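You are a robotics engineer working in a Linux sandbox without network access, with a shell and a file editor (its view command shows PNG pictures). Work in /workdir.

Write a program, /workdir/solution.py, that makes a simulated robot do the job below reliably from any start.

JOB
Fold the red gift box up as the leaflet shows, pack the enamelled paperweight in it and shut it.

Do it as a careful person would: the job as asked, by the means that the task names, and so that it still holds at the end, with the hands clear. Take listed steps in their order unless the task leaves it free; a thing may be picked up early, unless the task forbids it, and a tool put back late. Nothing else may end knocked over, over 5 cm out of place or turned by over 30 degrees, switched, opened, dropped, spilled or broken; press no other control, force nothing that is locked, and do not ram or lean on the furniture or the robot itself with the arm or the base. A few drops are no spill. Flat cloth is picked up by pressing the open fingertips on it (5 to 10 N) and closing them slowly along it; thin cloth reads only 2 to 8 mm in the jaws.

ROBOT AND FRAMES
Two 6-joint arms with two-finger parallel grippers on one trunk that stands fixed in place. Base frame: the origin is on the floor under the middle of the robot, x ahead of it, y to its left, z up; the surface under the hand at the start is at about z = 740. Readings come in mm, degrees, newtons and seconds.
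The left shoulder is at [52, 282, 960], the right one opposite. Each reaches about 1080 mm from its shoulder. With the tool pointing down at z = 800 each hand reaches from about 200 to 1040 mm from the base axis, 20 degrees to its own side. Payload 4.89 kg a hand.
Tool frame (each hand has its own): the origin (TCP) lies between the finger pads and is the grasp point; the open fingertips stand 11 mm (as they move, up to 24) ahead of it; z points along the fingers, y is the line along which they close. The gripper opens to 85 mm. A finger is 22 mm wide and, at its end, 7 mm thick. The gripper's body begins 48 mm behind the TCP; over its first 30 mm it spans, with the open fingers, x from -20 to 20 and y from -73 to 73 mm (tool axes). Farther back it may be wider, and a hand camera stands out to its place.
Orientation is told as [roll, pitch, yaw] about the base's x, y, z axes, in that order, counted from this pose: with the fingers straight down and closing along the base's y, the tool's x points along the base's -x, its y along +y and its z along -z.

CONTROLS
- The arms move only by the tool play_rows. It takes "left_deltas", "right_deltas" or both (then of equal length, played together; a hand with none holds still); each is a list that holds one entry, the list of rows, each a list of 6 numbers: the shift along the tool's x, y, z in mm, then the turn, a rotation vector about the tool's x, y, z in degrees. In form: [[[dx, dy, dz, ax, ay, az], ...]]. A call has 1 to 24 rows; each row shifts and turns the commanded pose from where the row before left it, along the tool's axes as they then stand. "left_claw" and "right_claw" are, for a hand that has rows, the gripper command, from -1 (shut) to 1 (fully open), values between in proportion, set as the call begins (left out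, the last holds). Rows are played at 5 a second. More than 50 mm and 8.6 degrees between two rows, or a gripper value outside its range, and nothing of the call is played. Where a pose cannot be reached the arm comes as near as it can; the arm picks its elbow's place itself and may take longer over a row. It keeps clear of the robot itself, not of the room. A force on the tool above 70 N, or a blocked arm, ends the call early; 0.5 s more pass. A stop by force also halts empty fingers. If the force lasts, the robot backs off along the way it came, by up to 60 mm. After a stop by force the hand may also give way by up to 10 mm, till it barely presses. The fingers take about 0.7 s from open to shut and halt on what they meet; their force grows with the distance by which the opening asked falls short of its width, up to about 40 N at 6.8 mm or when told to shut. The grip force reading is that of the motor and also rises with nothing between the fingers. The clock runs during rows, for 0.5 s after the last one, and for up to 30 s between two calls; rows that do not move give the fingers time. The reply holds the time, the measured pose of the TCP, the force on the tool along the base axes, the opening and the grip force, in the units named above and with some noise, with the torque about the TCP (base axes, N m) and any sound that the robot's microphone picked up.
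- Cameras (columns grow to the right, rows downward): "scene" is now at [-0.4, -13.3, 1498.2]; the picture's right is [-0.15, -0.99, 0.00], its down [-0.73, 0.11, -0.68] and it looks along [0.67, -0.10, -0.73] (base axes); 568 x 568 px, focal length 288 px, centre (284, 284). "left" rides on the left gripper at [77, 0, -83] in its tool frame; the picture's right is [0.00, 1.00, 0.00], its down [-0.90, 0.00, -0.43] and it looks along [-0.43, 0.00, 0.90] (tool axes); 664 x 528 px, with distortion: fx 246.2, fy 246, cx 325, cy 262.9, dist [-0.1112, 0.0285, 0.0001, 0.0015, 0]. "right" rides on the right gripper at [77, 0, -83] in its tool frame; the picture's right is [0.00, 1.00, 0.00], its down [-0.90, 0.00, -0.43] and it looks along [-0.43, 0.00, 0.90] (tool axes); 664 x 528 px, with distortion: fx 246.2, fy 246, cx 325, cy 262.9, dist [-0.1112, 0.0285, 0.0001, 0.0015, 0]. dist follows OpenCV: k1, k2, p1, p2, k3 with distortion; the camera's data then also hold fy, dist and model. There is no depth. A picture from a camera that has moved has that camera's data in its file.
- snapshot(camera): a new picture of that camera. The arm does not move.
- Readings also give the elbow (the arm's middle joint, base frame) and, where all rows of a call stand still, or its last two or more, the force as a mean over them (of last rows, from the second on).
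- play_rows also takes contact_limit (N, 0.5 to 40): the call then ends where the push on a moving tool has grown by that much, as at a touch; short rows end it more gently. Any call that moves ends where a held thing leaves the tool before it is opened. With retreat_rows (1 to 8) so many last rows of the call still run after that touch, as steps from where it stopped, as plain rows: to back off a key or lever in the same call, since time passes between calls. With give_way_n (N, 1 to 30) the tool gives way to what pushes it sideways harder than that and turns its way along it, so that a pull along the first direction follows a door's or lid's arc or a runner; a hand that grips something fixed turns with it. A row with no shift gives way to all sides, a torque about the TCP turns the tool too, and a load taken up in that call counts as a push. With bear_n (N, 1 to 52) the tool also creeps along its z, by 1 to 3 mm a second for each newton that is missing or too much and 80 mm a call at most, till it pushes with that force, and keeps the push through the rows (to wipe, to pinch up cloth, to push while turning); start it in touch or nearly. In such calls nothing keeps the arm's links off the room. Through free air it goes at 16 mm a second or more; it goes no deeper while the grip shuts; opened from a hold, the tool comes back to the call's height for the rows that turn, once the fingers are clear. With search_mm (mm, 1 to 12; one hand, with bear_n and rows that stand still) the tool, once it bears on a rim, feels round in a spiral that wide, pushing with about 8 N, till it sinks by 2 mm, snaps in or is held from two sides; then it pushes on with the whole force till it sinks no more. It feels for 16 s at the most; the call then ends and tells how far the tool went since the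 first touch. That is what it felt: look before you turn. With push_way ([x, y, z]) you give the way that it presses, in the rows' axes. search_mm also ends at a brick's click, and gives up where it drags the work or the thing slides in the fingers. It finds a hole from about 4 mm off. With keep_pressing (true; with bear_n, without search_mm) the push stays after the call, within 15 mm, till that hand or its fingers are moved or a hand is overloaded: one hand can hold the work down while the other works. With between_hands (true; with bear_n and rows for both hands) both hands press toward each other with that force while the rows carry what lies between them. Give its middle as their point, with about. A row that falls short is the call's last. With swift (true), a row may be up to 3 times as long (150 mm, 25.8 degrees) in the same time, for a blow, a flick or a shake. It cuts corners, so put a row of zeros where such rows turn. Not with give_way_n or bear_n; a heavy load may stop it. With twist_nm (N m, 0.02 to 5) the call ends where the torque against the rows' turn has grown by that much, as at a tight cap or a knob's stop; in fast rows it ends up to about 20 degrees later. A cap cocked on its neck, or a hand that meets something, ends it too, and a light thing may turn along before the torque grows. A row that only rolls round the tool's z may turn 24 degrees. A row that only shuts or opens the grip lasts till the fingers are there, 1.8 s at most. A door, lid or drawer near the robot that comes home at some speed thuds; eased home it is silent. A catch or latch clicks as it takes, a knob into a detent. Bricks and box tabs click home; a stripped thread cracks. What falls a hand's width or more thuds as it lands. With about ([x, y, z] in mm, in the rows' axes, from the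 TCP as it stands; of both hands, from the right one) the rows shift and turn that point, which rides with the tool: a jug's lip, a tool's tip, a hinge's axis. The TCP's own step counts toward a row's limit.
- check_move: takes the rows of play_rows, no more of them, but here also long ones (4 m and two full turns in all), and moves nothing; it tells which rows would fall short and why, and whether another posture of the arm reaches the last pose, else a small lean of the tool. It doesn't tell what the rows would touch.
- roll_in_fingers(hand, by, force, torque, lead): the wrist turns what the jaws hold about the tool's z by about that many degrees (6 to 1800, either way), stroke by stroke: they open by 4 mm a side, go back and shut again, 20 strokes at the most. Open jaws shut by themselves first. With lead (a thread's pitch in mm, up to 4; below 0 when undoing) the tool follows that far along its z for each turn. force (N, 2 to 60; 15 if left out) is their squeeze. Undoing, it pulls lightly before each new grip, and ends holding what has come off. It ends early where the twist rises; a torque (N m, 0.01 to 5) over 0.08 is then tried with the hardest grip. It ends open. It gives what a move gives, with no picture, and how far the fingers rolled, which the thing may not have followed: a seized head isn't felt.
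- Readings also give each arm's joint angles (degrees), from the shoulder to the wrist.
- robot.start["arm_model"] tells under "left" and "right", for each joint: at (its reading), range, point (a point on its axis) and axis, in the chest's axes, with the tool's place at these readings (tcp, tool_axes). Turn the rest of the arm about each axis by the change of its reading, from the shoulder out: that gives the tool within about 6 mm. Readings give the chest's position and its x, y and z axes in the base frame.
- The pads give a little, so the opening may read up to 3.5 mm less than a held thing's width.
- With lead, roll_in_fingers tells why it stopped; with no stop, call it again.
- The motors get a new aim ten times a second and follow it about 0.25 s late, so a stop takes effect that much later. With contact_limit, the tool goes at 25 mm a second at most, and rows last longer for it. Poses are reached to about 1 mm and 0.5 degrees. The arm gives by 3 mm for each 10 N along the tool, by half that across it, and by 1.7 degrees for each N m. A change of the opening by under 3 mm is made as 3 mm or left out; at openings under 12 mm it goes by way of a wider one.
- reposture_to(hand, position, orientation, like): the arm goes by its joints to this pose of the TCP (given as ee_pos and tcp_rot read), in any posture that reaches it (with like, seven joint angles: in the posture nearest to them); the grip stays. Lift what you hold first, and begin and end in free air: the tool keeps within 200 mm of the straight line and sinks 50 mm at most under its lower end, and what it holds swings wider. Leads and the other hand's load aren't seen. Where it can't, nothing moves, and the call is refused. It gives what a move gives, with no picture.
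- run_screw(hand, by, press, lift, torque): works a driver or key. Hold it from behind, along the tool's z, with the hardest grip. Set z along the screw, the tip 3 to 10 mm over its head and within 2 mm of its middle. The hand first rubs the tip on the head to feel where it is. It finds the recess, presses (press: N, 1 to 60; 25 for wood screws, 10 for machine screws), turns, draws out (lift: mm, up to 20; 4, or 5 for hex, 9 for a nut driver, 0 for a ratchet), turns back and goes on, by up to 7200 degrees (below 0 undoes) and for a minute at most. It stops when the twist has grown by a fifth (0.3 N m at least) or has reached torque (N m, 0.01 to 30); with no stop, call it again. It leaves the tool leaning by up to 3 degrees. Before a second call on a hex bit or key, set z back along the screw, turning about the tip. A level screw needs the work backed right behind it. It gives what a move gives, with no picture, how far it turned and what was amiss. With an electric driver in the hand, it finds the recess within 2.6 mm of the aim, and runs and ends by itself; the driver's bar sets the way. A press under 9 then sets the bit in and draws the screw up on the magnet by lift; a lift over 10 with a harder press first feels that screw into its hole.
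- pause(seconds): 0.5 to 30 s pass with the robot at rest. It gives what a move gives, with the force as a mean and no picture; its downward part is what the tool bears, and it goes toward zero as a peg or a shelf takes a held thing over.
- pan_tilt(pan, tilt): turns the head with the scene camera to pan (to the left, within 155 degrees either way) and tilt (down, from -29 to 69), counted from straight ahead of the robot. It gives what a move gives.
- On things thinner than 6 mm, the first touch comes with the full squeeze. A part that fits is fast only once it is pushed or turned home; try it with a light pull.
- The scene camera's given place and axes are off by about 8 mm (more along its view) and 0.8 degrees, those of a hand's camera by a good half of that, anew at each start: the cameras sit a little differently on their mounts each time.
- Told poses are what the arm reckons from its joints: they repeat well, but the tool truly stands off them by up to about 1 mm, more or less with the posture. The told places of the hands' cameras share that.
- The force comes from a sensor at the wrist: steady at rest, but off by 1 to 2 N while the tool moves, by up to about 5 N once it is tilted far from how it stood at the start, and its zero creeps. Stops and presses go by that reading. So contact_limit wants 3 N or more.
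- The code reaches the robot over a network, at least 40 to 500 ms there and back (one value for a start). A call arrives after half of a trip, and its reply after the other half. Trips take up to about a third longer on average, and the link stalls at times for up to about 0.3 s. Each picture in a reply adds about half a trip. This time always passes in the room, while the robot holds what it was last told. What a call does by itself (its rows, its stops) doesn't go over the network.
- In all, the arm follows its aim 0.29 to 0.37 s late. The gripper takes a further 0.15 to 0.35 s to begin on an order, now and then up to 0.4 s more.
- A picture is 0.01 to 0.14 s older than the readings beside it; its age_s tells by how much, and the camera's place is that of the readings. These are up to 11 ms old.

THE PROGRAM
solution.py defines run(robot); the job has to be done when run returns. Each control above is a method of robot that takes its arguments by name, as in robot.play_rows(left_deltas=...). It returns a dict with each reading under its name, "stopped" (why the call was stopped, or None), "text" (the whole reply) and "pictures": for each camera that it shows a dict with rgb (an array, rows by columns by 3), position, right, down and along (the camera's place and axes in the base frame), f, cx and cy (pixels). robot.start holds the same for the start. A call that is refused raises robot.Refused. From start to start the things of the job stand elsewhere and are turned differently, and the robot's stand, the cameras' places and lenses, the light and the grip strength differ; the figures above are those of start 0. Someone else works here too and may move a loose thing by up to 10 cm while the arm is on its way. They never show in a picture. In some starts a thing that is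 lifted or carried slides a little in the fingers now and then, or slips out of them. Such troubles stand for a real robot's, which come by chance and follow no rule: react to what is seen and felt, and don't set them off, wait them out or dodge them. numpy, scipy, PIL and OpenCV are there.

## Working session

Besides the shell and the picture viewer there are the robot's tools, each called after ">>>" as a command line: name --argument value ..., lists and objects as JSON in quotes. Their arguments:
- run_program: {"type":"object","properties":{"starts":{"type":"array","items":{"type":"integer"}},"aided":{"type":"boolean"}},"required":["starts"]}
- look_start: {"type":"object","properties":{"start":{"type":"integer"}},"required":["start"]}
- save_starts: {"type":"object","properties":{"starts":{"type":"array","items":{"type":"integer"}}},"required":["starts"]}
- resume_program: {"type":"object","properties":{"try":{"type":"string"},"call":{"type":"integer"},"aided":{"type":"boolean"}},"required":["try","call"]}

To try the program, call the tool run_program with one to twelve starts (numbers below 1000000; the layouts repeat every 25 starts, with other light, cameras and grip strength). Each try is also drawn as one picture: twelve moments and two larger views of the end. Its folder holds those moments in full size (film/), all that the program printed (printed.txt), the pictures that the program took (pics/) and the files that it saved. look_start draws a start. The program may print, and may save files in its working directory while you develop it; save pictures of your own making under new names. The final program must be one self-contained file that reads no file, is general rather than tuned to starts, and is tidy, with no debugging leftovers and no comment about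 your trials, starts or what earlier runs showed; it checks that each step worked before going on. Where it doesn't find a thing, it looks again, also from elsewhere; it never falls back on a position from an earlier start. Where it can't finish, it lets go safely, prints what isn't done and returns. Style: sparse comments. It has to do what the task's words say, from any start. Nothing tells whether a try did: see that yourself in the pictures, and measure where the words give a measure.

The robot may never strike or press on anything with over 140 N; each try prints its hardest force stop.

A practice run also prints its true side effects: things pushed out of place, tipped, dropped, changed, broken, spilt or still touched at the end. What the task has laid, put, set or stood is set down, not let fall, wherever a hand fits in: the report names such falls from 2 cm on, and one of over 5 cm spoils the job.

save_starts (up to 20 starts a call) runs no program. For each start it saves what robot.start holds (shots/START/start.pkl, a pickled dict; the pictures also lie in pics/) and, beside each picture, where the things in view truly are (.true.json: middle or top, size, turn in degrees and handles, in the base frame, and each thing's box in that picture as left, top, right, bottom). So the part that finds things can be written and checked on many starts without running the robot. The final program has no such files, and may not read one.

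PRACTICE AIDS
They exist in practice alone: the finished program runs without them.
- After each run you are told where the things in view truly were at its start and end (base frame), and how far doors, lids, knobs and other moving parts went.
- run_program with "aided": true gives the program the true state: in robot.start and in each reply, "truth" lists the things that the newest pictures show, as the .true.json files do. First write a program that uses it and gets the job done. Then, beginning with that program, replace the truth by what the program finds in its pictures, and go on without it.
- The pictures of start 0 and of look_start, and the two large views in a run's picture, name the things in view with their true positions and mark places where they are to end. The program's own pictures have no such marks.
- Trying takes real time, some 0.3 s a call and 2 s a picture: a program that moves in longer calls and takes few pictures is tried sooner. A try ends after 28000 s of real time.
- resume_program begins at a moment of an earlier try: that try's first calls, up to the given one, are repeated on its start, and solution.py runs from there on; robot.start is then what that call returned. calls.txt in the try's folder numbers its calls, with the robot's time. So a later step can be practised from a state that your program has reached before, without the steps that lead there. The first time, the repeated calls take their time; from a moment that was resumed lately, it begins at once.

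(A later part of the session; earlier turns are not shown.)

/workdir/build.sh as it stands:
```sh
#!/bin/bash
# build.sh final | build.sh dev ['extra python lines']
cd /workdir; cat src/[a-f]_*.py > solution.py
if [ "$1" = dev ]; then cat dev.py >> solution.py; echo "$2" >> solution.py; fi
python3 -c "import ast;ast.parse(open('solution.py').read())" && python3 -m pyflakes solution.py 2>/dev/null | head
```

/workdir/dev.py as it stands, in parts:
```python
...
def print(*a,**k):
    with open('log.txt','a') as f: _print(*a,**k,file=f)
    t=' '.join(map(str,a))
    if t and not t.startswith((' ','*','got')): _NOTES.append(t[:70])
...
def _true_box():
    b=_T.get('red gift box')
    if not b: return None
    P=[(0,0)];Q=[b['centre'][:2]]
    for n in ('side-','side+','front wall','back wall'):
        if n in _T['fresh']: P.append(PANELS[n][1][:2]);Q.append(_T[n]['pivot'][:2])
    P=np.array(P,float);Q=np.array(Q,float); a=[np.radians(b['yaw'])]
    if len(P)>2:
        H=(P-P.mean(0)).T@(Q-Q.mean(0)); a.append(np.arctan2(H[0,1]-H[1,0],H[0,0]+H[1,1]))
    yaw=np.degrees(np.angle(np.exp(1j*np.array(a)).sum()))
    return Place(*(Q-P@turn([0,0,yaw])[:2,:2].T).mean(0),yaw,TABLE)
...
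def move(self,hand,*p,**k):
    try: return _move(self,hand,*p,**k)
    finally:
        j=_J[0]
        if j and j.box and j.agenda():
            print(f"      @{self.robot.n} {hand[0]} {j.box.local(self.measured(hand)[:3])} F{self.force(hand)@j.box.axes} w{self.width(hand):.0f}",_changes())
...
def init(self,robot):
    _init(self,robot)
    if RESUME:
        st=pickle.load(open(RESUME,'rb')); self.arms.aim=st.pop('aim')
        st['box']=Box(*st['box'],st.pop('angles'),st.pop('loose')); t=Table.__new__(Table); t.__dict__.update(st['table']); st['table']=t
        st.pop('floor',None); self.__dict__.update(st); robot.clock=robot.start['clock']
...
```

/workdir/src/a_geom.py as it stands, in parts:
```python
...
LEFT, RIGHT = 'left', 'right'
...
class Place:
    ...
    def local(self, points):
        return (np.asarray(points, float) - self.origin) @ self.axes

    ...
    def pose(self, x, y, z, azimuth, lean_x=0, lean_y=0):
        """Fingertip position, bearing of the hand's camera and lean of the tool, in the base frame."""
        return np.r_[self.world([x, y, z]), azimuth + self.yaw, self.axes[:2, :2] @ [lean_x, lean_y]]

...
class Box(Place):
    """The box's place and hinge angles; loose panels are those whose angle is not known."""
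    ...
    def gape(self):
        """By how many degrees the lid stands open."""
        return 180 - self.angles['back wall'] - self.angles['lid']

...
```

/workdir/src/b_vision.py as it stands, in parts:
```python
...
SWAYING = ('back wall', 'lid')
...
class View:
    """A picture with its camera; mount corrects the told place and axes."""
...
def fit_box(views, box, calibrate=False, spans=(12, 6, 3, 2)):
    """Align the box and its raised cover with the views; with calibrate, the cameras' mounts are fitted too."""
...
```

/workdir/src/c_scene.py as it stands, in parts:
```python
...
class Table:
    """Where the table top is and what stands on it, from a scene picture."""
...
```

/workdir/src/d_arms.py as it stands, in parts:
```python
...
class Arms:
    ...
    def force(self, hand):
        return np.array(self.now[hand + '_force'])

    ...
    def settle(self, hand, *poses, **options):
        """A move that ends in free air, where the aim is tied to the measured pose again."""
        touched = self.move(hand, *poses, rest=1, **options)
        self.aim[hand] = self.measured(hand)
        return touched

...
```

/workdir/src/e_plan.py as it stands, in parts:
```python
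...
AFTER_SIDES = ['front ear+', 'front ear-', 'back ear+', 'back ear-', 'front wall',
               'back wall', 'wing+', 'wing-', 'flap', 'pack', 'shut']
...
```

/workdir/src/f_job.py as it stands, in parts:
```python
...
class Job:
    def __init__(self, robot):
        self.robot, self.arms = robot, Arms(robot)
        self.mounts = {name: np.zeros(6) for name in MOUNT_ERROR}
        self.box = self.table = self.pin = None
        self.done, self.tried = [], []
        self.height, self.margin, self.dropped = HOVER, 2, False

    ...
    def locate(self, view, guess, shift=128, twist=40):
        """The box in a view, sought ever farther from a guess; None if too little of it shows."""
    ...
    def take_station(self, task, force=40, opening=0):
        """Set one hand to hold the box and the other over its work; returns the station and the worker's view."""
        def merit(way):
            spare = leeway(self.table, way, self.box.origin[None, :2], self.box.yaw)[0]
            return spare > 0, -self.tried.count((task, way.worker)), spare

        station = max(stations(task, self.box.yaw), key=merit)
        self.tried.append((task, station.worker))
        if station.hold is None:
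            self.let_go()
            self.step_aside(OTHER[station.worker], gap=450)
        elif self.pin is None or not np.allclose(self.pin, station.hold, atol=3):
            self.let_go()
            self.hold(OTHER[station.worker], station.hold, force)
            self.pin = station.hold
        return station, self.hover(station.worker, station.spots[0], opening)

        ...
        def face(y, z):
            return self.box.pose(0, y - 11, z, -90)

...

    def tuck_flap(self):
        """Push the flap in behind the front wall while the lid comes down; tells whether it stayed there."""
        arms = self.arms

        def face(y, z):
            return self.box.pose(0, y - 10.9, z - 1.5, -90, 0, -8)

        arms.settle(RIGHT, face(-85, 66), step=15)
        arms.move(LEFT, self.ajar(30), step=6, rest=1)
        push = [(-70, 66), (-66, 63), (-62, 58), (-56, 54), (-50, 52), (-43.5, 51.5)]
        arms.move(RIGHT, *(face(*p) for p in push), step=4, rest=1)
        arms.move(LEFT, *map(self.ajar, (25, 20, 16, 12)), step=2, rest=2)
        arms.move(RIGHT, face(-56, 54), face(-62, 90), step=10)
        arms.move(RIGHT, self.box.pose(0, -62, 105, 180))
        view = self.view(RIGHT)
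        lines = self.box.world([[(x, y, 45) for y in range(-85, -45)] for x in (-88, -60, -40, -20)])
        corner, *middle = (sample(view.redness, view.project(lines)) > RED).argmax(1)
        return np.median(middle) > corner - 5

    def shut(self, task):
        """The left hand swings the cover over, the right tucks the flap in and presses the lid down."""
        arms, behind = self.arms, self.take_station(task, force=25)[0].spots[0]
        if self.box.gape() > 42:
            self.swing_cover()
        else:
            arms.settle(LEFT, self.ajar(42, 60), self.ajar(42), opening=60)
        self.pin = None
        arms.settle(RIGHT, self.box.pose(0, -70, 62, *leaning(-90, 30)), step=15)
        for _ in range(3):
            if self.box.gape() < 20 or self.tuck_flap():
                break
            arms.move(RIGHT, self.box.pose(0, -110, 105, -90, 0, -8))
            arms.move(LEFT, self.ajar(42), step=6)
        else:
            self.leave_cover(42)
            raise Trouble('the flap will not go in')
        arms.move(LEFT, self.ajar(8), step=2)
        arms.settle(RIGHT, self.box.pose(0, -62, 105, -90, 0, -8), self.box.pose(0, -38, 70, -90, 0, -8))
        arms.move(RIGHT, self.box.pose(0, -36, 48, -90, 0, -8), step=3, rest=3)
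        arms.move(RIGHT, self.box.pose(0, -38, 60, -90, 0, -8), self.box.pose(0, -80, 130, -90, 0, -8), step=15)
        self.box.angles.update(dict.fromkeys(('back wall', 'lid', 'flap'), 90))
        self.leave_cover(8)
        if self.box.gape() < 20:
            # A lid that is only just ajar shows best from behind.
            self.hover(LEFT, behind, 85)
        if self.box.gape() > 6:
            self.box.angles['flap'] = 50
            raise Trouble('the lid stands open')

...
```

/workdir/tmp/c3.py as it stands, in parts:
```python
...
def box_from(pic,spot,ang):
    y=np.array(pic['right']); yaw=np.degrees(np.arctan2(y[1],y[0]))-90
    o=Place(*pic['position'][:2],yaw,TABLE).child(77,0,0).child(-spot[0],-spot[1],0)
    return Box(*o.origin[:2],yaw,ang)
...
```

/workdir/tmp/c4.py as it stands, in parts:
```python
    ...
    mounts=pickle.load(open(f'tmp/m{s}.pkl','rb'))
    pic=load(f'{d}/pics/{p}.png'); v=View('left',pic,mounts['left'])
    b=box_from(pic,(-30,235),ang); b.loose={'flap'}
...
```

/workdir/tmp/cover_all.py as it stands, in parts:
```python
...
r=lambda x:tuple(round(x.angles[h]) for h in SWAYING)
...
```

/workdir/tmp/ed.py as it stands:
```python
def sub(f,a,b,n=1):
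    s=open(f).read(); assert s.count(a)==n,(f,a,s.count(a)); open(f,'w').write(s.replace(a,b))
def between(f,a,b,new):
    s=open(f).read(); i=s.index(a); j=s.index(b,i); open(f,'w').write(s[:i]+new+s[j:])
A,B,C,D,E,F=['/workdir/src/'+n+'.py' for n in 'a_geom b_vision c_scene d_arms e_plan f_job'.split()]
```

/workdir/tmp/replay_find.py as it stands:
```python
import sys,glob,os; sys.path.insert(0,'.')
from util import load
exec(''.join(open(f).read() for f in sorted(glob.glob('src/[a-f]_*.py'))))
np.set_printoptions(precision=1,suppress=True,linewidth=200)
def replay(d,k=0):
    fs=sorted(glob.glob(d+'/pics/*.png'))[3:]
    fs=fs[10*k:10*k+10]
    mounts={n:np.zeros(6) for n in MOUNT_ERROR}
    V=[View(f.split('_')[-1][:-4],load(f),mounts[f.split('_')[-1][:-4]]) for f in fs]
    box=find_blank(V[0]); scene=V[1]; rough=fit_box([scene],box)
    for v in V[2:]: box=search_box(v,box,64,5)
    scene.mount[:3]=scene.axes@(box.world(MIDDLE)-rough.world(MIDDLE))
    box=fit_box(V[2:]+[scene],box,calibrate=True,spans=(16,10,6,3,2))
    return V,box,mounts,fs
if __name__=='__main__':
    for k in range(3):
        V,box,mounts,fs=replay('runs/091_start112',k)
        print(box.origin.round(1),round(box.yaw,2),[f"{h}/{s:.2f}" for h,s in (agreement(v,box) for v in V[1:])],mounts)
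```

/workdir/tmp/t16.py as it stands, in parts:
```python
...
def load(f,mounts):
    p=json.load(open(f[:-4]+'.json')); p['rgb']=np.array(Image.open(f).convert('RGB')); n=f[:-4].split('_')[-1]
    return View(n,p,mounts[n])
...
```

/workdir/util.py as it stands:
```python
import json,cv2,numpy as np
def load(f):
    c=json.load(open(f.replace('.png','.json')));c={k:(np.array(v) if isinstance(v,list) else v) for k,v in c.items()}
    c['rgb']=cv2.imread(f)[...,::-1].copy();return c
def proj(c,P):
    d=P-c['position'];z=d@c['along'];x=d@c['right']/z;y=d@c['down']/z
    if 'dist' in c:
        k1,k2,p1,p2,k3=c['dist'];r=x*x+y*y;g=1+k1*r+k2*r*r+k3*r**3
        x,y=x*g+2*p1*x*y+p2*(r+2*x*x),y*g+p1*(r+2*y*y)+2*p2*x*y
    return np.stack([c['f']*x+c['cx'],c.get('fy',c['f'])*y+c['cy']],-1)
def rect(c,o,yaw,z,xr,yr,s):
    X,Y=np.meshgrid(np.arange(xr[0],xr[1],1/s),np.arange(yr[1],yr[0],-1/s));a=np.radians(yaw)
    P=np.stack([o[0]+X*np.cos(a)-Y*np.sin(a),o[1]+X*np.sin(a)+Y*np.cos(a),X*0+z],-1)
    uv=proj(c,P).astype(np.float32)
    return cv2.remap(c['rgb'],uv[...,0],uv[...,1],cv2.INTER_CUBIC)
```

View /workdir/tmp/a.png

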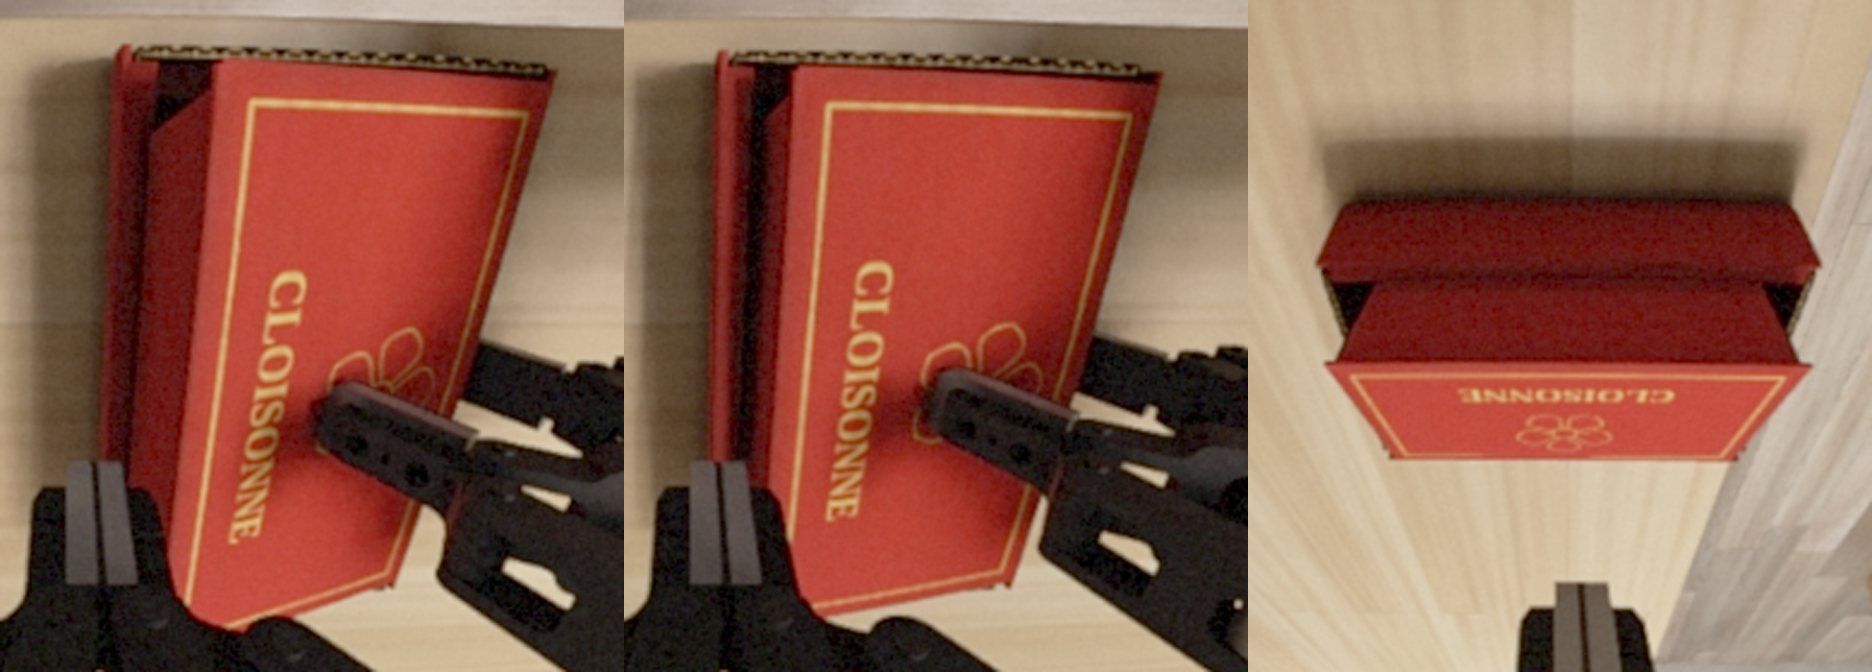

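```bash
cd /workdir && cat > tmp/mkstate.py <<'E'
import sys,pickle; sys.path.insert(0,'tmp')
from cover_all import *
d='runs/104_start180'
V,box0,m,fs=replay(d)
J=Job.__new__(Job)
pic=load(d+'/pics/458_right.png'); v=View('right',pic,m['right'])
b=box_from(pic,(0,-40),{**ang,'back wall':41}); b=J.locate(v,b); print(b.origin,b.yaw,r(b),m)
st=dict(mounts=m,pin=None,done=['find','side-','side+']+AFTER_SIDES[:-1],tried=[],height=180,margin=2,dropped=False,angles=b.angles,loose=set(),box=(*b.origin[:2],b.yaw),table=Table(V[1],box0).__dict__,aim=None)
pickle.dump(st,open('tmp/state180.pkl','wb'))
for p,c in(('461_right','right'),('471_left','left')):
    b=J.locate(View(c,load(f'{d}/pics/{p}.png'),m[c]),b) or b; print(p,b.origin,round(b.yaw,1),r(b))
E
python3 tmp/mkstate.py; sed -i "s/st=pickle.load(open(RESUME,'rb')); self.arms.aim=st.pop('aim')/st=pickle.load(open(RESUME,'rb')); self.arms.aim=st.pop('aim') or self.arms.aim/" dev.py; grep -n " s snapshot" runs/104_start180/calls.txt | tail -14 | tr '\n' ';'; grep -A22 "^\* pack" runs/099_start162/log.txt | tail -5 | cut -c1-120; sed -n '/PROBE 1/,/PROBE 2/p' runs/102_start162/log.txt | cut -c1-130 | tail -32
```

```text
[699.9  19.4 740. ] -1.1468563268396963 (42, 0) {'scene': array([ -1.2,   0.6, -17.2,   0.2,  -0.2,   0.6]), 'left': array([ 2.4,  1. ,  7.5, -0.5,  0.3,  0.1]), 'right': array([-4.2, -4.2, -2. ,  0.1, -0.7, -0.1])}
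461_right [699.8  18.4 740. ] -1.1 (40, 2)
471_left [701.9  14.8 740. ] -1.3 (39, 4)
390:390 834.0 s snapshot;392:392 836.4 s snapshot;394:394 838.7 s snapshot;407:407 864.3 s snapshot;410:410 870.2 s snapshot;419:419 883.7 s snapshot;433:433 915.2 s snapshot;447:447 941.2 s snapshot;450:450 953.0 s snapshot;455:455 964.7 s snapshot;464:464 978.2 s snapshot;474:474 1001.9 s snapshot;489:489 1035.8 s snapshot;494:494 1044.8 s snapshot;PROBE 1 [54, 10] true [49, 21, 56]
* shut [766.6-812] box[465.  10.]-11 est bw=54 l=10 | true fw=89 wt=86 iw=93 bw=49 l=21 fl=56 s+=90 fe+=90 be+=91 w+=93 
     r438:121/0.93 d2 err[ 1.1 -0.2]0.3 bw+7 l-11 ; l447:129/0.96 d2 err[0.6 1.1]0.4 bw-2 l+2 ; r465:87/0.91 d12 err[ 0.
shut: the lid stands open
      @467 r [  38.4 -379.6  289. ] F[ 0.6  0.6 -1.1] w85 
* shut [766.6-810] box[464.   7.]-11 est bw=53 l=10 | true fw=89 wt=86 iw=93 bw=49 l=20 fl=56 s+=90 be+=91 w+=93 s-=90 fe-=90 be-=
     r3:126/0.95 d2 err[1.1 0. ]0.3 bw+8 l-12 ; l12:132/0.99 d1 err[0.8 0.6]0.4 bw-1 l+2 ; r30:84/0.90 d14 err[ 0.5 -1.3]0.3 bw-10
shut: the lid stands open
      @32 r [  39.5 -376.4  290. ] F[1.1 0.1 0.1] w85 
      @33 l [-103.3  349.5  289.9] F[-0.2  0.1 -0.2] w60 
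      @36 l [-47.5  32.6 209.8] F[-0.4  0.1 -0.2] w85 
   survey [465.   7.] -11 err[ 1.4 -0.8]0.2
      @39 l [-97.9 320.3 199.6] F[-0.7 -0.   0.5] w85 
      @41 r [ -2.4 -58.6 180.1] F[ 1.4  0.3 -0.8] w0 
      @44 r [  1.1 -56.6  60. ] F[ 1.5  0.1 -0.6] w0 
      @45 r [  0.8 -57.   55.5] F[ 1.6 -0.8 -0.3] w0 
      @46 r [ -0.2 -57.9  49.6] F[ 1.1  0.4 -0.8] w0 
      @47 r [  0.1 -57.7  44.1] F[-2.  -2.4 25.5] w0 
      @48 r [  0.1 -57.8  44.1] F[ 0.7 -1.7 25.1] w0 
      @50 l [  0.  230.7 179.6] F[-0.9  1.5  0.2] w0 
      @53 l [ -0.1 163.8  86.3] F[-0.8  1.6  0.1] w60 
      @55 l [ 0.5 32.2 66.6] F[-1.3  3.2  1.2] w60 bw=91 l=48
      @56 r [ -1.  -69.5  52. ] F[ 1.1 -0.3 -1.3] w0 
      @57 r [ -0.1 -96.3  65. ] F[1.3 0.5 0.1] w0 
      @58 l [ 1.1 32.2 50.6] F[-1.2  0.9  2.7] w60 l=58
      @59 r [ -0.1 -56.1  48.2] F[ 1.3 -5.1 -0.5] w0 bw=89 l=57 fl=93
      @60 l [ 1.2 32.8 34.7] F[-2.6  3.1  5.2] w60 bw=86 l=80 fl=99
      @61 r [  0.6 -72.8  88. ] F[0.8 0.3 0.1] w0 fl=92 be+=89
      @62 r [ -0.1 -61.2 104.9] F[ 1.1 -0.6 -0.4] w0 
      @64 r [   0.2 -109.2  129.6] F[ 1.2  0.1 -0.7] w0 
      @65 l [ 0.9 39.8 40.7] F[-0.8  0.8 -0.7] w60 
      @67 l [  0.9 147.7 146.7] F[-1.   0.8 -0.7] w60 
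      @68 l [  0.4 147.2 180.1] F[-1.1  0.8 -0.8] w60 
      @70 r [   0.3 -109.2  180.1] F[ 0.9  0.5 -0.8] w0 
      @72 l [-97.5 320.5 199.2] F[-0.2 -0.4 -0.2] w60 
      @74 r [-70.4 -40.5 179.9] F[ 1.1  0.  -0.5] w85 
PROBE 2 [84, 89] true [86, 82, 92]
```

```bash
cd /workdir && ./build.sh dev "
RESUME='/workdir/tmp/state180.pkl'
ONCE=True
"
```

```text
(no output)
```

>>> resume_program --try "104_start180" --call 407 --aided true

```text
start 180: the program ran to its end; ended at 927 s after 30 calls; force stops 1, the hardest at 76 N; side effects: gift lid is still touched; picture: runs/105_start180/film.png
truly, at the start (base frame, mm): red gift box middle [743.0, 22.0, 741.0], turned -176.0 degrees; enamelled paperweight middle [786.0, -326.0, 751.0], turned 62.0 degrees; red gift box inside top [743.0, 21.0, 743.0], turned -176.0 degrees; red gift box right lid wing middle [651.0, -138.0, 741.0], turned to 0.0 degrees (shut 90.0, open 0.0); red gift box lid flap middle [758.0, -197.0, 741.0], turned to 0.0 degrees (shut 90.0, open 0.0); red gift box right back ear middle [636.0, -63.0, 741.0], turned to 0.0 degrees (shut 90.0, open 0.0); red gift box right front ear middle [625.0, 95.0, 741.0], turned to -0.0 degrees (shut 90.0, open 0.0); red gift box lid middle [753.0, -129.0, 741.0], turned to -0.0 degrees (shut 90.0, open 0.0); red gift box inner wall middle [735.0, 150.0, 741.0], turned to -0.0 degrees (shut 90.0, open 0.0); red gift box wall top middle [736.0, 125.0, 741.0], turned to -0.0 degrees (shut 90.0, open 0.0); red gift box front wall middle [738.0, 100.0, 741.0], turned to -0.0 degrees (shut 90.0, open 0.0); red gift box right side middle [630.0, 15.0, 741.0], turned to 0.0 degrees (shut 90.0, open 0.0); red gift box back wall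 middle [748.0, -56.0, 741.0], turned to -0.0 degrees (shut 90.0, open 0.0); red gift box left lid wing middle [856.0, -124.0, 741.0], turned to 0.0 degrees (shut 90.0, open 0.0); red gift box left front ear middle [851.0, 110.0, 741.0], turned to -0.0 degrees (shut 90.0, open 0.0); red gift box left side middle [856.0, 30.0, 741.0], turned to 0.0 degrees (shut 90.0, open 0.0)
truly, at the end (base frame, mm): red gift box middle [702.0, 16.0, 741.0], turned -1.0 degrees; enamelled paperweight middle [702.0, 17.0, 754.0], turned -1.0 degrees; red gift box inside top [702.0, 18.0, 743.0], turned -1.0 degrees; red gift box lid middle [702.0, 28.0, 800.0], turned to 77.1 degrees (shut 90.0, open 0.0); red gift box lid flap middle [701.0, -27.0, 800.0], turned to 88.6 degrees (shut 90.0, open 0.0); red gift box wall top middle [701.0, -37.0, 784.0], turned to 95.5 degrees (shut 90.0, open 0.0); red gift box right back ear middle [771.0, 69.0, 763.0], turned to 89.2 degrees (shut 90.0, open 0.0); red gift box inner wall middle [701.0, -34.0, 763.0], turned to 85.0 degrees (shut 90.0, open 0.0); red gift box front wall middle [701.0, -40.0, 763.0], turned to 89.3 degrees (shut 90.0, open 0.0); red gift box left back ear middle [636.0, 71.0, 763.0], turned to 89.2 degrees (shut 90.0, open 0.0); red gift box right lid wing middle [788.0, 19.0, 786.0], turned to 93.5 degrees (shut 90.0, open 0.0); red gift box left lid wing middle [616.0, 22.0, 786.0], turned to 92.6 degrees (shut 90.0, open 0.0); red gift box left front ear middle [637.0, -36.0, 763.0], turned to 89.5 degrees (shut 90.0, open 0.0); red gift box right side middle [794.0, 15.0, 763.0], turned to 89.7 degrees (shut 90.0, open 0.0); red gift box left side middle [611.0, 18.0, 763.0], turned to 89.8 degrees (shut 90.0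, open 0.0); box leaflet middle [1105.0, -10.0, 873.0], turned -90.0 degrees
truly, parts that move: red gift box right lid wing turns from 90 (shut) to 0 (open) degrees: 0 at the start, 0 to 159.9 on the way, 93.5 at the end; red gift box lid flap turns from 90 (shut) to 0 (open) degrees: 0 at the start, -10.2 to 101.3 on the way, 88.6 at the end; red gift box right back ear turns from 90 (shut) to 0 (open) degrees: 0 at the start, -27.7 to 157.9 on the way, 89.2 at the end; red gift box right front ear turns from 90 (shut) to 0 (open) degrees: -0 at the start, -27.7 to 156.6 on the way, 89.5 at the end; red gift box lid turns from 90 (shut) to 0 (open) degrees: -0 at the start, -1.4 to 77.1 on the way, 77.1 at the end; red gift box inner wall turns from 90 (shut) to 0 (open) degrees: -0 at the start, -0.8 to 108.7 on the way, 85 at the end; red gift box wall top turns from 90 (shut) to 0 (open) degrees: -0 at the start, -0.5 to 98.6 on the way, 95.5 at the end; red gift box front wall turns from 90 (shut) to 0 (open) degrees: -0 at the start, -0.6 to 90.8 on the way, 89.3 at the end
TROUBLE stopped in row 10 (right hand): the force on the tool passed i
fw=89 wt=96 iw=85 bw=85 l=77 fl=89 s+=90 fe+=90 be+=89 w+=94 s-=90 fe-=90 be-=89 w-=93
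```

```bash
cd /workdir && cut -c1-200 runs/105_start180/log.txt
```

```text
      @2 r [ -0.3 -58.2 180.3] F[-2.6  0.4  0.3] w0 fw=89 wt=82 iw=97 bw=43 fl=54 s+=89 fe+=90 be+=91 w+=94 s-=90 fe-=90 be-=94 w-=94 pw[700.  19. 754.]
      @5 r [ -0.1 -57.9  60.3] F[-2.2 -0.   0.6] w0 
      @6 r [ -0.1 -57.9  55.8] F[-2.5  0.9  0.7] w0 
      @7 r [  0.  -58.4  48.8] F[-1.7  0.8  0.8] w0 
      @8 r [ -0.  -58.4  43.6] F[-8.3 -2.3 23.3] w0 
      @9 r [  0.2 -59.4  43.2] F[-2.8 -0.6 23.3] w0 
      @11 l [ -0.2 229.7 181. ] F[ 1.8 -0.4  1.6] w0 
      @14 l [  0.3 195.7  48.5] F[ 1.3 -0.5  0.6] w60 
      @17 l [ 0.1 32.1 66.2] F[0.9 1.9 2.3] w60 bw=91 l=51
      @18 r [ -1.9 -69.6  50. ] F[-2.6  0.   0. ] w0 
      @19 r [  0.1 -96.   65. ] F[-1.1 -0.2  0.2] w0 
      @20 l [ 0.7 32.2 50.6] F[1.7 0.5 4.9] w61 l=62 be+=93
      @21 r [  0.  -56.4  47.5] F[-2.2 -5.8  0.7] w0 bw=89 l=60 fl=87
   STOP stopped in row 4 (left hand): the held thing left the tool; the commanded pose is now the measured one
      @23 l [ 1.1 31.9 40.9] F[ 0.   3.4 18.3] w62 l=70 fl=96
      @24 r [  0.7 -73.7  86.6] F[-1.1  0.8 -0.4] w0 
      @25 r [  0.1 -63.  102.7] F[-1.2 -0.4 -0.2] w0 
   STOP stopped in row 2 (left hand): the held thing left the tool; the commanded pose is now the measured one
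      @28 l [ 1.3 32.7 39.6] F[-1.6  3.6 24.5] w62 bw=85 l=76 fl=89 be+=90 be-=91 pw[700.  15. 754.]
      @29 r [  0.5 -43.2  76.5] F[ -5.5 -13.4  21.8] w0 wt=92 iw=88 be-=89
   STOP stopped in row 10 (right hand): the force on the tool passed its limit at 76 N (the readings are from after th
      @30 r [  2.2 -41.4  76.3] F[-5.1 -2.   7.5] w0 wt=96 iw=85 pw[702.  17. 754.]
TROUBLE stopped in row 10 (right hand): the force on the tool passed its limit at 76 N (the readings are from after the stop); the commanded pose is now the measured one
* shut [864.3-926] box[702.  15.]-1 est bw=39 l=5 | true fw=89 wt=96 iw=85 bw=85 l=77 fl=89 s+=90 fe+=90 be+=89 w+=94 s-=90 fe-=90 be-=89 w-=93
     r3:130/0.95 d1 err[-0.2 -0.6]-0.3 bw-3 l+1 ; l12:109/0.97 d5 err[ 2.  -4.4]-0.5 bw-4 l+4
```

```bash
cd /workdir && for f in $(grep -l "^\* shut" runs/*/log.txt); do echo -n "$(echo $f | cut -d/ -f2) "; grep -A1 "^\* shut" $f | grep "err" | head -1 | grep -o "[rl][0-9]*:[0-9]*/[0-9.]* d[0-9]* err\[[^]]*\]" | head -2 | sed 's/[0-9]*:[0-9/.]* d[0-9]* err//' | tr '\n' ' '; python3 - "$f" <<'E'
import sys,re
L=open(sys.argv[1]).read().splitlines()
out=[]
for l in L:
    m=re.match(r'\s+@\d+ (\w) \[(.*?)\] F\[(.*?)\] w(\d+)',l)
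    if not m: continue
    p=list(map(float,m[2].split())); F=list(map(float,m[3].split()))
    if m[1]=='l' and 59<=int(m[4])<=63 and abs(p[0])<5 and 28<p[1]<36 and p[2]<55: out.append(f"L{p[2]:.0f}:{F[2]:.0f}")
    if m[1]=='r' and abs(p[0])<4 and -39<p[1]<-33 and 45<p[2]<52 and int(m[4])<2: out.append(f"R:{F[2]:.0f}")
print(*out[:5])
E
done | tail -50
```

```text
053_start15 r[ 1.7 -1.1] l[ 1.1 -0.2] L50:2 L35:5 L30:2 R:2
054_start9 r[0.1 0.8] l[0.  1.2] L50:2 L34:5 L30:3 R:2
055_start0 r[0.6 0.8] l[ 2.7 -0. ] L50:5 L34:8 L30:5 R:2
055_start17 r[ 0.5 -1.8] l[ 1.1 -0.7] R:3 L50:3 L35:6 L31:4 R:-0
055_start4 r[ 0.1 -0.4] l[ 1.7 -0. ] L50:2 L35:6 L30:3 R:1
055_start7 r[1.6 0.3] l[1.9 0.8] L50:3 L34:9 L30:4 R:1
055_start8 r[1.6 1.3] l[2.  0.6] L50:5 L36:9 L30:6 R:2
061_start0 r[ 0.9 -0.2] l[ 3.2 -0.6] L50:5 L35:8 L30:5 R:2
070_start11 r[1.  1.4] l[1.  1.8] L50:4 L35:8 L30:5 R:1
070_start16 r[ 1.3 -0.7] l[ 1.5 -0.3] R:3 L50:4 L35:7 L30:5 R:2
070_start18 r[ 0.5 -1.1] l[0.9 1.3] L50:4 L34:8 L29:4 R:2
070_start19 r[1.8 1.2] l[3.  0.5] L50:4 L35:8 L30:5 R:2
070_start20 r[ 0.1 -0.6] l[0.4 1.6] L51:3 L36:7 L30:4 R:0
071_start21 r[-0.6  0.4] l[1.5 1.9] L50:4 L35:8 L31:6 R:3
071_start22 r[ 0.4 -0. ] l[1.2 1.9] L50:3 L34:6 L30:4 R:1
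071_start23 r[ 0.8 -0.9] l[2.1 0.4] L51:6 L36:9 L31:6 R:3
071_start24 r[ 0.2 -0.9] l[-0.7  0.9] R:3 L49:2 L34:6 L30:3 R:1
071_start3 r[1.8 0.4] l[2.3 1.4] R:4 L51:6 L35:10 L30:8 R:2
073_start12 r[0.7 0.5] l[0.9 0.5] L51:5 L36:10 L30:6 R:2
074_start25 r[-0.4 -0.5] l[ 0.4 -0.7] L51:2 L35:4 L31:2 R:2
074_start26 r[-0.5 -1.9] l[ 0.5 -1.3] L50:4 L35:7 L30:4 R:2
074_start27 r[ 0.4 -0.7] l[ 1.2 -0.4] L51:3 L34:6 L31:4 R:1
074_start28 r[1.3 0.1] l[0.9 0.8] L51:5 L36:9 L31:6 R:1
074_start29 r[ 0.1 -0.6] l[1.9 0.1] L51:8 L36:12 L31:9 R:2
074_start30 r[ 0.5 -0.6] l[1.2 0. ] L50:3 L34:6 L30:4 R:0
074_start31 r[0.3 0.1] l[0.2 1.7] L50:4 L36:8 L30:5 R:1
074_start32 r[1.7 1. ] l[ 4.2 -0.9] L50:2 L35:5 L30:4 R:2
074_start33 r[1.8 0.5] l[2.  1.1] L49:5 L34:8 L30:5 R:2
074_start34 r[ 0.4 -0.5] l[ 1.7 -1. ] L49:5 L34:7 L29:4 R:1
074_start35 r[ 1.  -0.2] l[0.4 0. ] L51:4 L34:8 L31:5 R:2
074_start36 r[-0.2 -0.8] l[ 0.3 -0. ] L50:3 L34:8 L30:4 R:0
075_start48 r[-0.   0.1] l[0.3 1.5] L50:4 L50:4 L34:6 L30:5 R:1
085_start50 r[0.  0.5] l[1.6 0.8] L50:2 L34:6 L30:3 R:2
085_start51 r[ 0.4 -1.3] l[ 0.8 -0.1] L51:5 L35:7 L30:7 R:1
085_start52 r[0.3 0.4] l[-3.9  0.3] R:3 L50:3 L34:7 L30:4 R:1
085_start53 r[1.3 0.7] l[1.6 1.5] L50:4 L34:8 L30:6 R:1
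085_start54 r[-0.4 -0.8] l[0.7 0.6] L50:4 L35:7 L31:4 R:2
085_start56 r[ 0.4 -1.4] l[0.2 0.6] L50:3 L36:8 L31:5 R:1
085_start57 r[-1.   0.7] l[0.9 1.2] L50:3 L35:6 L30:4 R:1
085_start58 r[ 1.1 -1.3] l[1.  0.4] L50:2 L34:6 L30:3 R:2
085_start59 r[-0.3  0.7] l[ 0.8 -1.3] L50:3 L34:6 L30:5 R:2
085_start60 r[1.5 0.9] l[2.5 1.4] L50:2 L36:9 L30:3 R:1
085_start74 r[0.  0.5] l[-1.8 -0.1] L51:4 L35:8 L31:5 R:2
093_start112 r[-0.  -2.6] l[-0.6  0.8] L50:4 L35:8 L31:6 R:1
095_start112 r[ 0.1 -2.3] l[-0.7  1.6] L50:5 L34:8 L30:6 R:0
099_start162 r[ 1.1 -0.2] l[0.6 1.1] L51:3 L34:5 L28:-1 R:0
100_start162 r[ 1.2 -0.1] l[0.9 1. ] L51:3 L34:5 L27:-1 R:-0
101_start162 r[1.1 0. ] l[0.5 1.5] L51:3 L37:10 L51:3 R:0
102_start162 r[1.1 0. ] l[0.8 0.6] L51:3 L35:5 L30:3 R:1
105_start180 r[-0.2 -0.6] l[ 2.  -4.4] L51:5 L41:18 L40:24
```

```bash
cd /workdir && cat > tmp/joint.py <<'E'
import sys,pickle,json,re; sys.path.insert(0,'tmp')
from replay_find import *
rows=[]
for f in sorted(glob.glob('runs/*/log.txt')):
    d=os.path.dirname(f); t=open(f).read()
    m=re.search(r'^\* shut.*\n\s+r(\d+):\S+ d\d+ err\[(.*?)\].*?; l(\d+):\S+ d\d+ err\[(.*?)\]',t,re.M)
    if not m or int(d[5:8])<70: continue
    try:
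        K=[pickle.load(open(f'{d}/look_{int(m[i]):03d}.pkl','rb')) for i in(1,3)]
        V=[]
        for k in K:
            pic=[p[:-5]+'.png' for p in sorted(glob.glob(d+f"/pics/*_{k['camera']}.json")) if np.allclose(json.load(open(p))['position'],k['position'],atol=.02)][0]
            V.append(View(k['camera'],load(pic),k['mounts'][k['camera']]))
    except Exception as e: continue
    b=Box(*K[1]['box'],K[1]['angles'],K[1]['loose']); j=fit_box(V,b,spans=(5,3,2))
    er,el=[np.array(m[i].split(),float) for i in(2,4)]; ej=el+b.local(j.origin)[:2]
    da=[j.angles[h]-K[1]['truth'][h]['now'] for h in SWAYING]; dl=[b.angles[h]-K[1]['truth'][h]['now'] for h in SWAYING]
    rows.append(np.r_[er,el,ej,(er+el)/2,dl,da])
    if abs(ej[1])>1.2: print(d,er,el,ej)
R=np.array(rows); print(len(R),'right xy, left xy, joint xy, mean xy, angles left, angles joint'); print(R.min(0),R.max(0),R.std(0),sep='\n')
E
python3 tmp/joint.py
```

```text
runs/070_start11 [1.  1.4] [1.  1.8] [1.  1.3]
runs/074_start26 [-0.5 -1.9] [ 0.5 -1.3] [-0.7 -1.8]
runs/093_start112 [-0.  -2.6] [-0.6  0.8] [-0.1 -2.1]
runs/095_start112 [ 0.1 -2.3] [-0.7  1.6] [ 0.2 -1.8]
runs/105_start180 [-0.2 -0.6] [ 2.  -4.4] [-0.1 -2.4]
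42 right xy, left xy, joint xy, mean xy, angles left, angles joint
[ -1.   -2.6  -3.9  -4.4  -0.7  -2.4  -1.8  -2.5  -4.  -12.1  -4.1 -15.3]
[1.8 1.4 4.2 1.9 2.  1.3 3.  1.6 7.8 4.5 9.8 5.3]
[0.7 0.9 1.3 1.2 0.7 0.9 0.9 0.8 2.1 3.  2.5 3.7]
```

```bash
cd /workdir && python3 - <<'E'
import sys; sys.path.insert(0,'tmp')
from ed import *
sub(F,"self.box = self.table = self.pin = None","self.box = self.table = self.pin = self.pinned = None")
sub(F,"            self.pin = station.hold\n","            self.pin, self.pinned = station.hold, self.box\n")
sub(F,'''    def tuck_flap(self):
        """Push the flap in behind the front wall while the lid comes down; tells whether it stayed there."""''','''    def tuck_flap(self, deeper):
        """Push the flap in behind the front wall while the lid comes down; tells whether it went in and stayed."""''')
sub(F,'''        push = [(-70, 66), (-66, 63), (-62, 58), (-56, 54), (-50, 52), (-43.5, 51.5)]
        arms.move(RIGHT, *(face(*p) for p in push), step=4, rest=1)
        arms.move(LEFT, *map(self.ajar, (25, 20, 16, 12)), step=2, rest=2)
        arms.move(RIGHT, face(-56, 54), face(-62, 90), step=10)
''','''        spring = arms.force(LEFT)
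        push = [(-70, 66), (-66, 63), (-62, 58), (-56, 54), (-50, 52), (deeper - 43.5, 51.5)]
        arms.move(RIGHT, *(face(*p) for p in push), step=4, rest=1)
        arms.move(LEFT, *map(self.ajar, (25, 20, 16, 12)), step=2, rest=2)
        blocked = (arms.force(LEFT) - spring)[2] > 9
        arms.move(RIGHT, face(-56, 54), face(-62, 90), step=10)
        if blocked:
            return False
''')
sub(F,'''        arms, behind = self.arms, self.take_station(task, force=25)[0].spots[0]
''','''        arms, behind = self.arms, self.take_station(task, force=25)[0].spots[0]
        # From behind, the cover hides most of the tray, so the holding hand's view counts as much.
        self.box.origin = (self.box.origin + self.pinned.origin) / 2
''')
sub(F,'''        for _ in range(3):
            if self.box.gape() < 20 or self.tuck_flap():
''','''        for deeper in (0, 2, 4):
            if self.box.gape() < 20 or self.tuck_flap(deeper):
''')
sub(F,'''        arms.settle(RIGHT, self.box.pose(0, -62, 105, -90, 0, -8), self.box.pose(0, -38, 70, -90, 0, -8))
        arms.move(RIGHT, self.box.pose(0, -36, 48, -90, 0, -8), step=3, rest=3)
        arms.move(RIGHT, self.box.pose(0, -38, 60, -90, 0, -8), self.box.pose(0, -80, 130, -90, 0, -8), step=15)
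''','''        arms.settle(RIGHT, self.box.pose(0, -62, 105, -90, 0, -8), self.box.pose(0, -40, 92, -90, 0, -8))
        arms.move(RIGHT, self.box.pose(0, -36, 48, -90, 0, -8), step=3, rest=3, contact_limit=25)
        arms.move(RIGHT, arms.aim[RIGHT] + [0, 0, 12, 0, 0, 0], self.box.pose(0, -80, 130, -90, 0, -8), step=15)
''')
E
./build.sh dev "
RESUME='/workdir/tmp/state180.pkl'
ONCE=True
_ts=Job.take_station
def ts(self,*a,**k):
    out=_ts(self,*a,**k); self.pinned=self.box; return out
Job.take_station=ts
"
```

```text
(no output)
```

>>> resume_program --try "104_start180" --call 407 --aided true

```text
start 180: the program ran to its end; ended at 963 s after 48 calls; force stops 0; side effects: none; picture: runs/106_start180/film.png
truly, at the start (base frame, mm): red gift box middle [743.0, 22.0, 741.0], turned -176.0 degrees; enamelled paperweight middle [786.0, -326.0, 751.0], turned 62.0 degrees; red gift box inside top [743.0, 21.0, 743.0], turned -176.0 degrees; red gift box right lid wing middle [651.0, -138.0, 741.0], turned to 0.0 degrees (shut 90.0, open 0.0); red gift box lid flap middle [758.0, -197.0, 741.0], turned to 0.0 degrees (shut 90.0, open 0.0); red gift box right back ear middle [636.0, -63.0, 741.0], turned to 0.0 degrees (shut 90.0, open 0.0); red gift box right front ear middle [625.0, 95.0, 741.0], turned to -0.0 degrees (shut 90.0, open 0.0); red gift box lid middle [753.0, -129.0, 741.0], turned to -0.0 degrees (shut 90.0, open 0.0); red gift box inner wall middle [735.0, 150.0, 741.0], turned to -0.0 degrees (shut 90.0, open 0.0); red gift box wall top middle [736.0, 125.0, 741.0], turned to -0.0 degrees (shut 90.0, open 0.0); red gift box front wall middle [738.0, 100.0, 741.0], turned to -0.0 degrees (shut 90.0, open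 0.0); red gift box right side middle [630.0, 15.0, 741.0], turned to 0.0 degrees (shut 90.0, open 0.0); red gift box back wall middle [748.0, -56.0, 741.0], turned to -0.0 degrees (shut 90.0, open 0.0); red gift box left lid wing middle [856.0, -124.0, 741.0], turned to 0.0 degrees (shut 90.0, open 0.0); red gift box left front ear middle [851.0, 110.0, 741.0], turned to -0.0 degrees (shut 90.0, open 0.0); red gift box left side middle [856.0, 30.0, 741.0], turned to 0.0 degrees (shut 90.0, open 0.0)
truly, at the end (base frame, mm): 
truly, parts that move: red gift box right lid wing turns from 90 (shut) to 0 (open) degrees: 0 at the start, 0 to 93.8 on the way, 92.9 at the end; red gift box lid flap turns from 90 (shut) to 0 (open) degrees: 0 at the start, 0 to 92.5 on the way, 87.2 at the end; red gift box right back ear turns from 90 (shut) to 0 (open) degrees: 0 at the start, 0 to 92.3 on the way, 89.3 at the end; red gift box right front ear turns from 90 (shut) to 0 (open) degrees: -0 at the start, -0 to -0 on the way, -0 at the end; red gift box lid turns from 90 (shut) to 0 (open) degrees: -0 at the start, -0 to 92.1 on the way, 92.1 at the end; red gift box inner wall turns from 90 (shut) to 0 (open) degrees: -0 at the start, -0 to 97.2 on the way, 97.1 at the end; red gift box wall top turns from 90 (shut) to 0 (open) degrees: -0 at the start, -0 to 81.8 on the way, 81.8 at the end; red gift box front wall turns from 90 (shut) to 0 (open) degrees: -0 at the start, -0 to 89.8 on the way, 89.4 at the end

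fw=89 wt=82 iw=97 bw=87 l=92 fl=87 s+=89 be+=89 w+=93 s-=90 fe-=90 be-=89 w-=93
```

```bash
cd /workdir && tail -n +10 runs/106_start180/log.txt | cut -c1-170; ./build.sh dev "
RESUME='/workdir/tmp/state180.pkl'
ONCE=True
"
```

```text
      @17 r [ -1.3 -70.   50.4] F[-2.1  1.  -0.2] w0 
      @18 r [  0.5 -95.7  64.6] F[-1.8  0.8 -0.2] w0 
      @19 l [ 0.5 32.4 50.4] F[ 2.1 -1.4  4.4] w60 l=62
      @20 r [ -0.3 -56.6  48.1] F[-0.9 -5.1  0.7] w0 bw=88 fl=86
      @21 l [ 0.8 33.3 34.5] F[0.7 0.8 7.1] w60 bw=86 l=82 fl=92
      @22 r [ -0.7 -73.   87.7] F[-0.8  0.4  0. ] w0 be-=92
      @23 r [ -0.8 -61.4 104.3] F[-1.1 -0.   0.1] w0 
      @25 l [ 0.9 33.1 30.8] F[0.8 0.6 7.5] w61 l=86 fl=91 be+=89 be-=89
      @26 r [ -0.7 -39.6  91. ] F[-0.7  0.3  0.5] w0 
      @27 r [ -0.2 -36.8  48.1] F[-1.1  0.6  2. ] w0 l=92 fl=87
      @28 r [ -0.4 -80.5 129.6] F[-1.7  0.5 -0.3] w0 
      @29 l [ 0.5 40.9 36.4] F[ 1.1 -0.8  0.7] w60 
      @31 l [  0.  147.2 143.2] F[ 1.2 -2.1  1.9] w60 
      @32 l [ -0.1 147.6 179.4] F[ 1.  -1.5  0.8] w60 
      @34 r [ -0.4 -80.7 180.4] F[-1.7  0.7 -0.7] w0 
      @36 l [-279.8  327.5  200.1] F[ 1.9 -1.8  0.6] w60 
      @38 r [-69.9 -40.  179.3] F[-0.5 -0.2  0.8] w85 
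      @41 r [-268.1 -249.6  199.9] F[-1.3  0.8  0. ] w85 
      @43 l [  0.2 229.7 179.2] F[ 0.9 -1.2  1.4] w85 
* shut [864.3-955] box[703.  14.]-2 est bw=87 l=88 | true fw=89 wt=82 iw=97 bw=87 l=92 fl=87 s+=89 be+=89 w+=93 s-=90 fe-=90 be-=89 w-=93
     r3:131/0.96 d1 err[-0.4 -0.6]-0.3 bw-3 l+2 ; l12:106/0.99 d4 err[ 1.7 -4.3]-0.4 bw-4 l+4 ; r39:92/0.97 d2 err[ 0.6 -2.8]0.3 bw+3 l-2 ; l44:191/1.00 d2 err[ 2.  -3.4]
```

>>> resume_program --try "104_start180" --call 407 --aided true

```text
start 180: the program ran to its end; ended at 963 s after 48 calls; force stops 0; side effects: none; picture: runs/107_start180/film.png
truly, at the start (base frame, mm): red gift box middle [743.0, 22.0, 741.0], turned -176.0 degrees; enamelled paperweight middle [786.0, -326.0, 751.0], turned 62.0 degrees; red gift box inside top [743.0, 21.0, 743.0], turned -176.0 degrees; red gift box right lid wing middle [651.0, -138.0, 741.0], turned to 0.0 degrees (shut 90.0, open 0.0); red gift box lid flap middle [758.0, -197.0, 741.0], turned to 0.0 degrees (shut 90.0, open 0.0); red gift box right back ear middle [636.0, -63.0, 741.0], turned to 0.0 degrees (shut 90.0, open 0.0); red gift box right front ear middle [625.0, 95.0, 741.0], turned to -0.0 degrees (shut 90.0, open 0.0); red gift box lid middle [753.0, -129.0, 741.0], turned to -0.0 degrees (shut 90.0, open 0.0); red gift box inner wall middle [735.0, 150.0, 741.0], turned to -0.0 degrees (shut 90.0, open 0.0); red gift box wall top middle [736.0, 125.0, 741.0], turned to -0.0 degrees (shut 90.0, open 0.0); red gift box front wall middle [738.0, 100.0, 741.0], turned to -0.0 degrees (shut 90.0, open 0.0); red gift box right side middle [630.0, 15.0, 741.0], turned to 0.0 degrees (shut 90.0, open 0.0); red gift box back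 wall middle [748.0, -56.0, 741.0], turned to -0.0 degrees (shut 90.0, open 0.0); red gift box left lid wing middle [856.0, -124.0, 741.0], turned to 0.0 degrees (shut 90.0, open 0.0); red gift box left front ear middle [851.0, 110.0, 741.0], turned to -0.0 degrees (shut 90.0, open 0.0); red gift box left side middle [856.0, 30.0, 741.0], turned to 0.0 degrees (shut 90.0, open 0.0)
truly, at the end (base frame, mm): 
truly, parts that move: red gift box right lid wing turns from 90 (shut) to 0 (open) degrees: 0 at the start, 0 to 93.8 on the way, 92.7 at the end; red gift box lid flap turns from 90 (shut) to 0 (open) degrees: 0 at the start, 0 to 92.1 on the way, 86.6 at the end; red gift box right back ear turns from 90 (shut) to 0 (open) degrees: 0 at the start, 0 to 92.4 on the way, 89.3 at the end; red gift box right front ear turns from 90 (shut) to 0 (open) degrees: -0 at the start, -0 to -0 on the way, -0 at the end; red gift box lid turns from 90 (shut) to 0 (open) degrees: -0 at the start, -0 to 92.8 on the way, 92.8 at the end; red gift box inner wall turns from 90 (shut) to 0 (open) degrees: -0 at the start, -0 to 97.2 on the way, 97.1 at the end; red gift box wall top turns from 90 (shut) to 0 (open) degrees: -0 at the start, -0 to 81.9 on the way, 81.9 at the end; red gift box front wall turns from 90 (shut) to 0 (open) degrees: -0 at the start, -0 to 89.9 on the way, 89.4 at the end

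fw=89 wt=82 iw=97 bw=87 l=93 fl=87 s+=89 be+=89 w+=93 s-=90 fe-=90 be-=89 w-=93
```

```bash
cd /workdir && tail -n +10 runs/107_start180/log.txt | cut -c1-170
```

```text
      @17 r [ -2.1 -70.3  49.9] F[-2.1  0.7  0.2] w0 
      @18 r [  0.1 -95.3  64.1] F[-1.8  0.5  0.4] w0 
      @19 l [ 1.  32.  50.4] F[ 2.3 -1.3  4.7] w60 l=61
      @20 r [  0.3 -56.6  49. ] F[-0.8 -4.8  0.7] w0 bw=89 fl=91
      @21 l [ 1.  32.5 34.4] F[0.5 0.6 7.5] w60 bw=86 l=83 be+=89 be-=89
      @22 r [  0.  -72.8  88.9] F[-0.6  0.3  0. ] w0 
      @23 r [ -0.1 -62.1 104.8] F[-1.3 -0.2  0.1] w0 
      @25 l [ 1.4 31.7 30.4] F[ 1.7 -1.7  6.3] w60 l=87
      @26 r [  0.5 -39.6  92.4] F[-0.4  0.1  0.3] w0 
      @27 r [ -0.2 -36.6  47.2] F[-1.5  0.9  1.2] w0 l=93 fl=87
      @28 r [ -0.2 -80.6 129.1] F[-1.7  0.4 -0.2] w0 
      @29 l [ 0.8 40.5 36.3] F[ 1.5 -1.1  0.8] w60 
      @31 l [  0.8 147.6 142.7] F[ 1.4 -2.6  1.9] w60 
      @32 l [  1.2 147.  179.3] F[ 1.1 -1.3  1.4] w60 
      @34 r [  0.4 -80.2 179.2] F[-0.9  0.1  0.1] w0 
      @36 l [-280.   327.2  199.5] F[ 1.1 -1.8 -0.1] w60 
      @38 r [-70.5 -40.7 180.6] F[-0.7 -0.1  0.2] w85 
      @41 r [-267.2 -250.7  199.2] F[-0.6  1.1  0.2] w85 
      @43 l [ -0.  228.6 179.9] F[ 0.3 -1.3  0.9] w85 
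* shut [864.3-955] box[702.  13.]-1 est bw=87 l=89 | true fw=89 wt=82 iw=97 bw=87 l=93 fl=87 s+=89 be+=89 w+=93 s-=90 fe-=90 be-=89 w-=93
     r3:131/0.96 d1 err[-0.4 -0.6]-0.3 bw-3 l+2 ; l12:108/0.99 d4 err[ 1.5 -4. ]-0.5 bw-4 l+4 ; r39:94/0.99 d4 err[ 0.7 -2.9]0.1 bw+3 l-3 ; l44:200/1.00 d1 err[ 1.4 -3.6]
```

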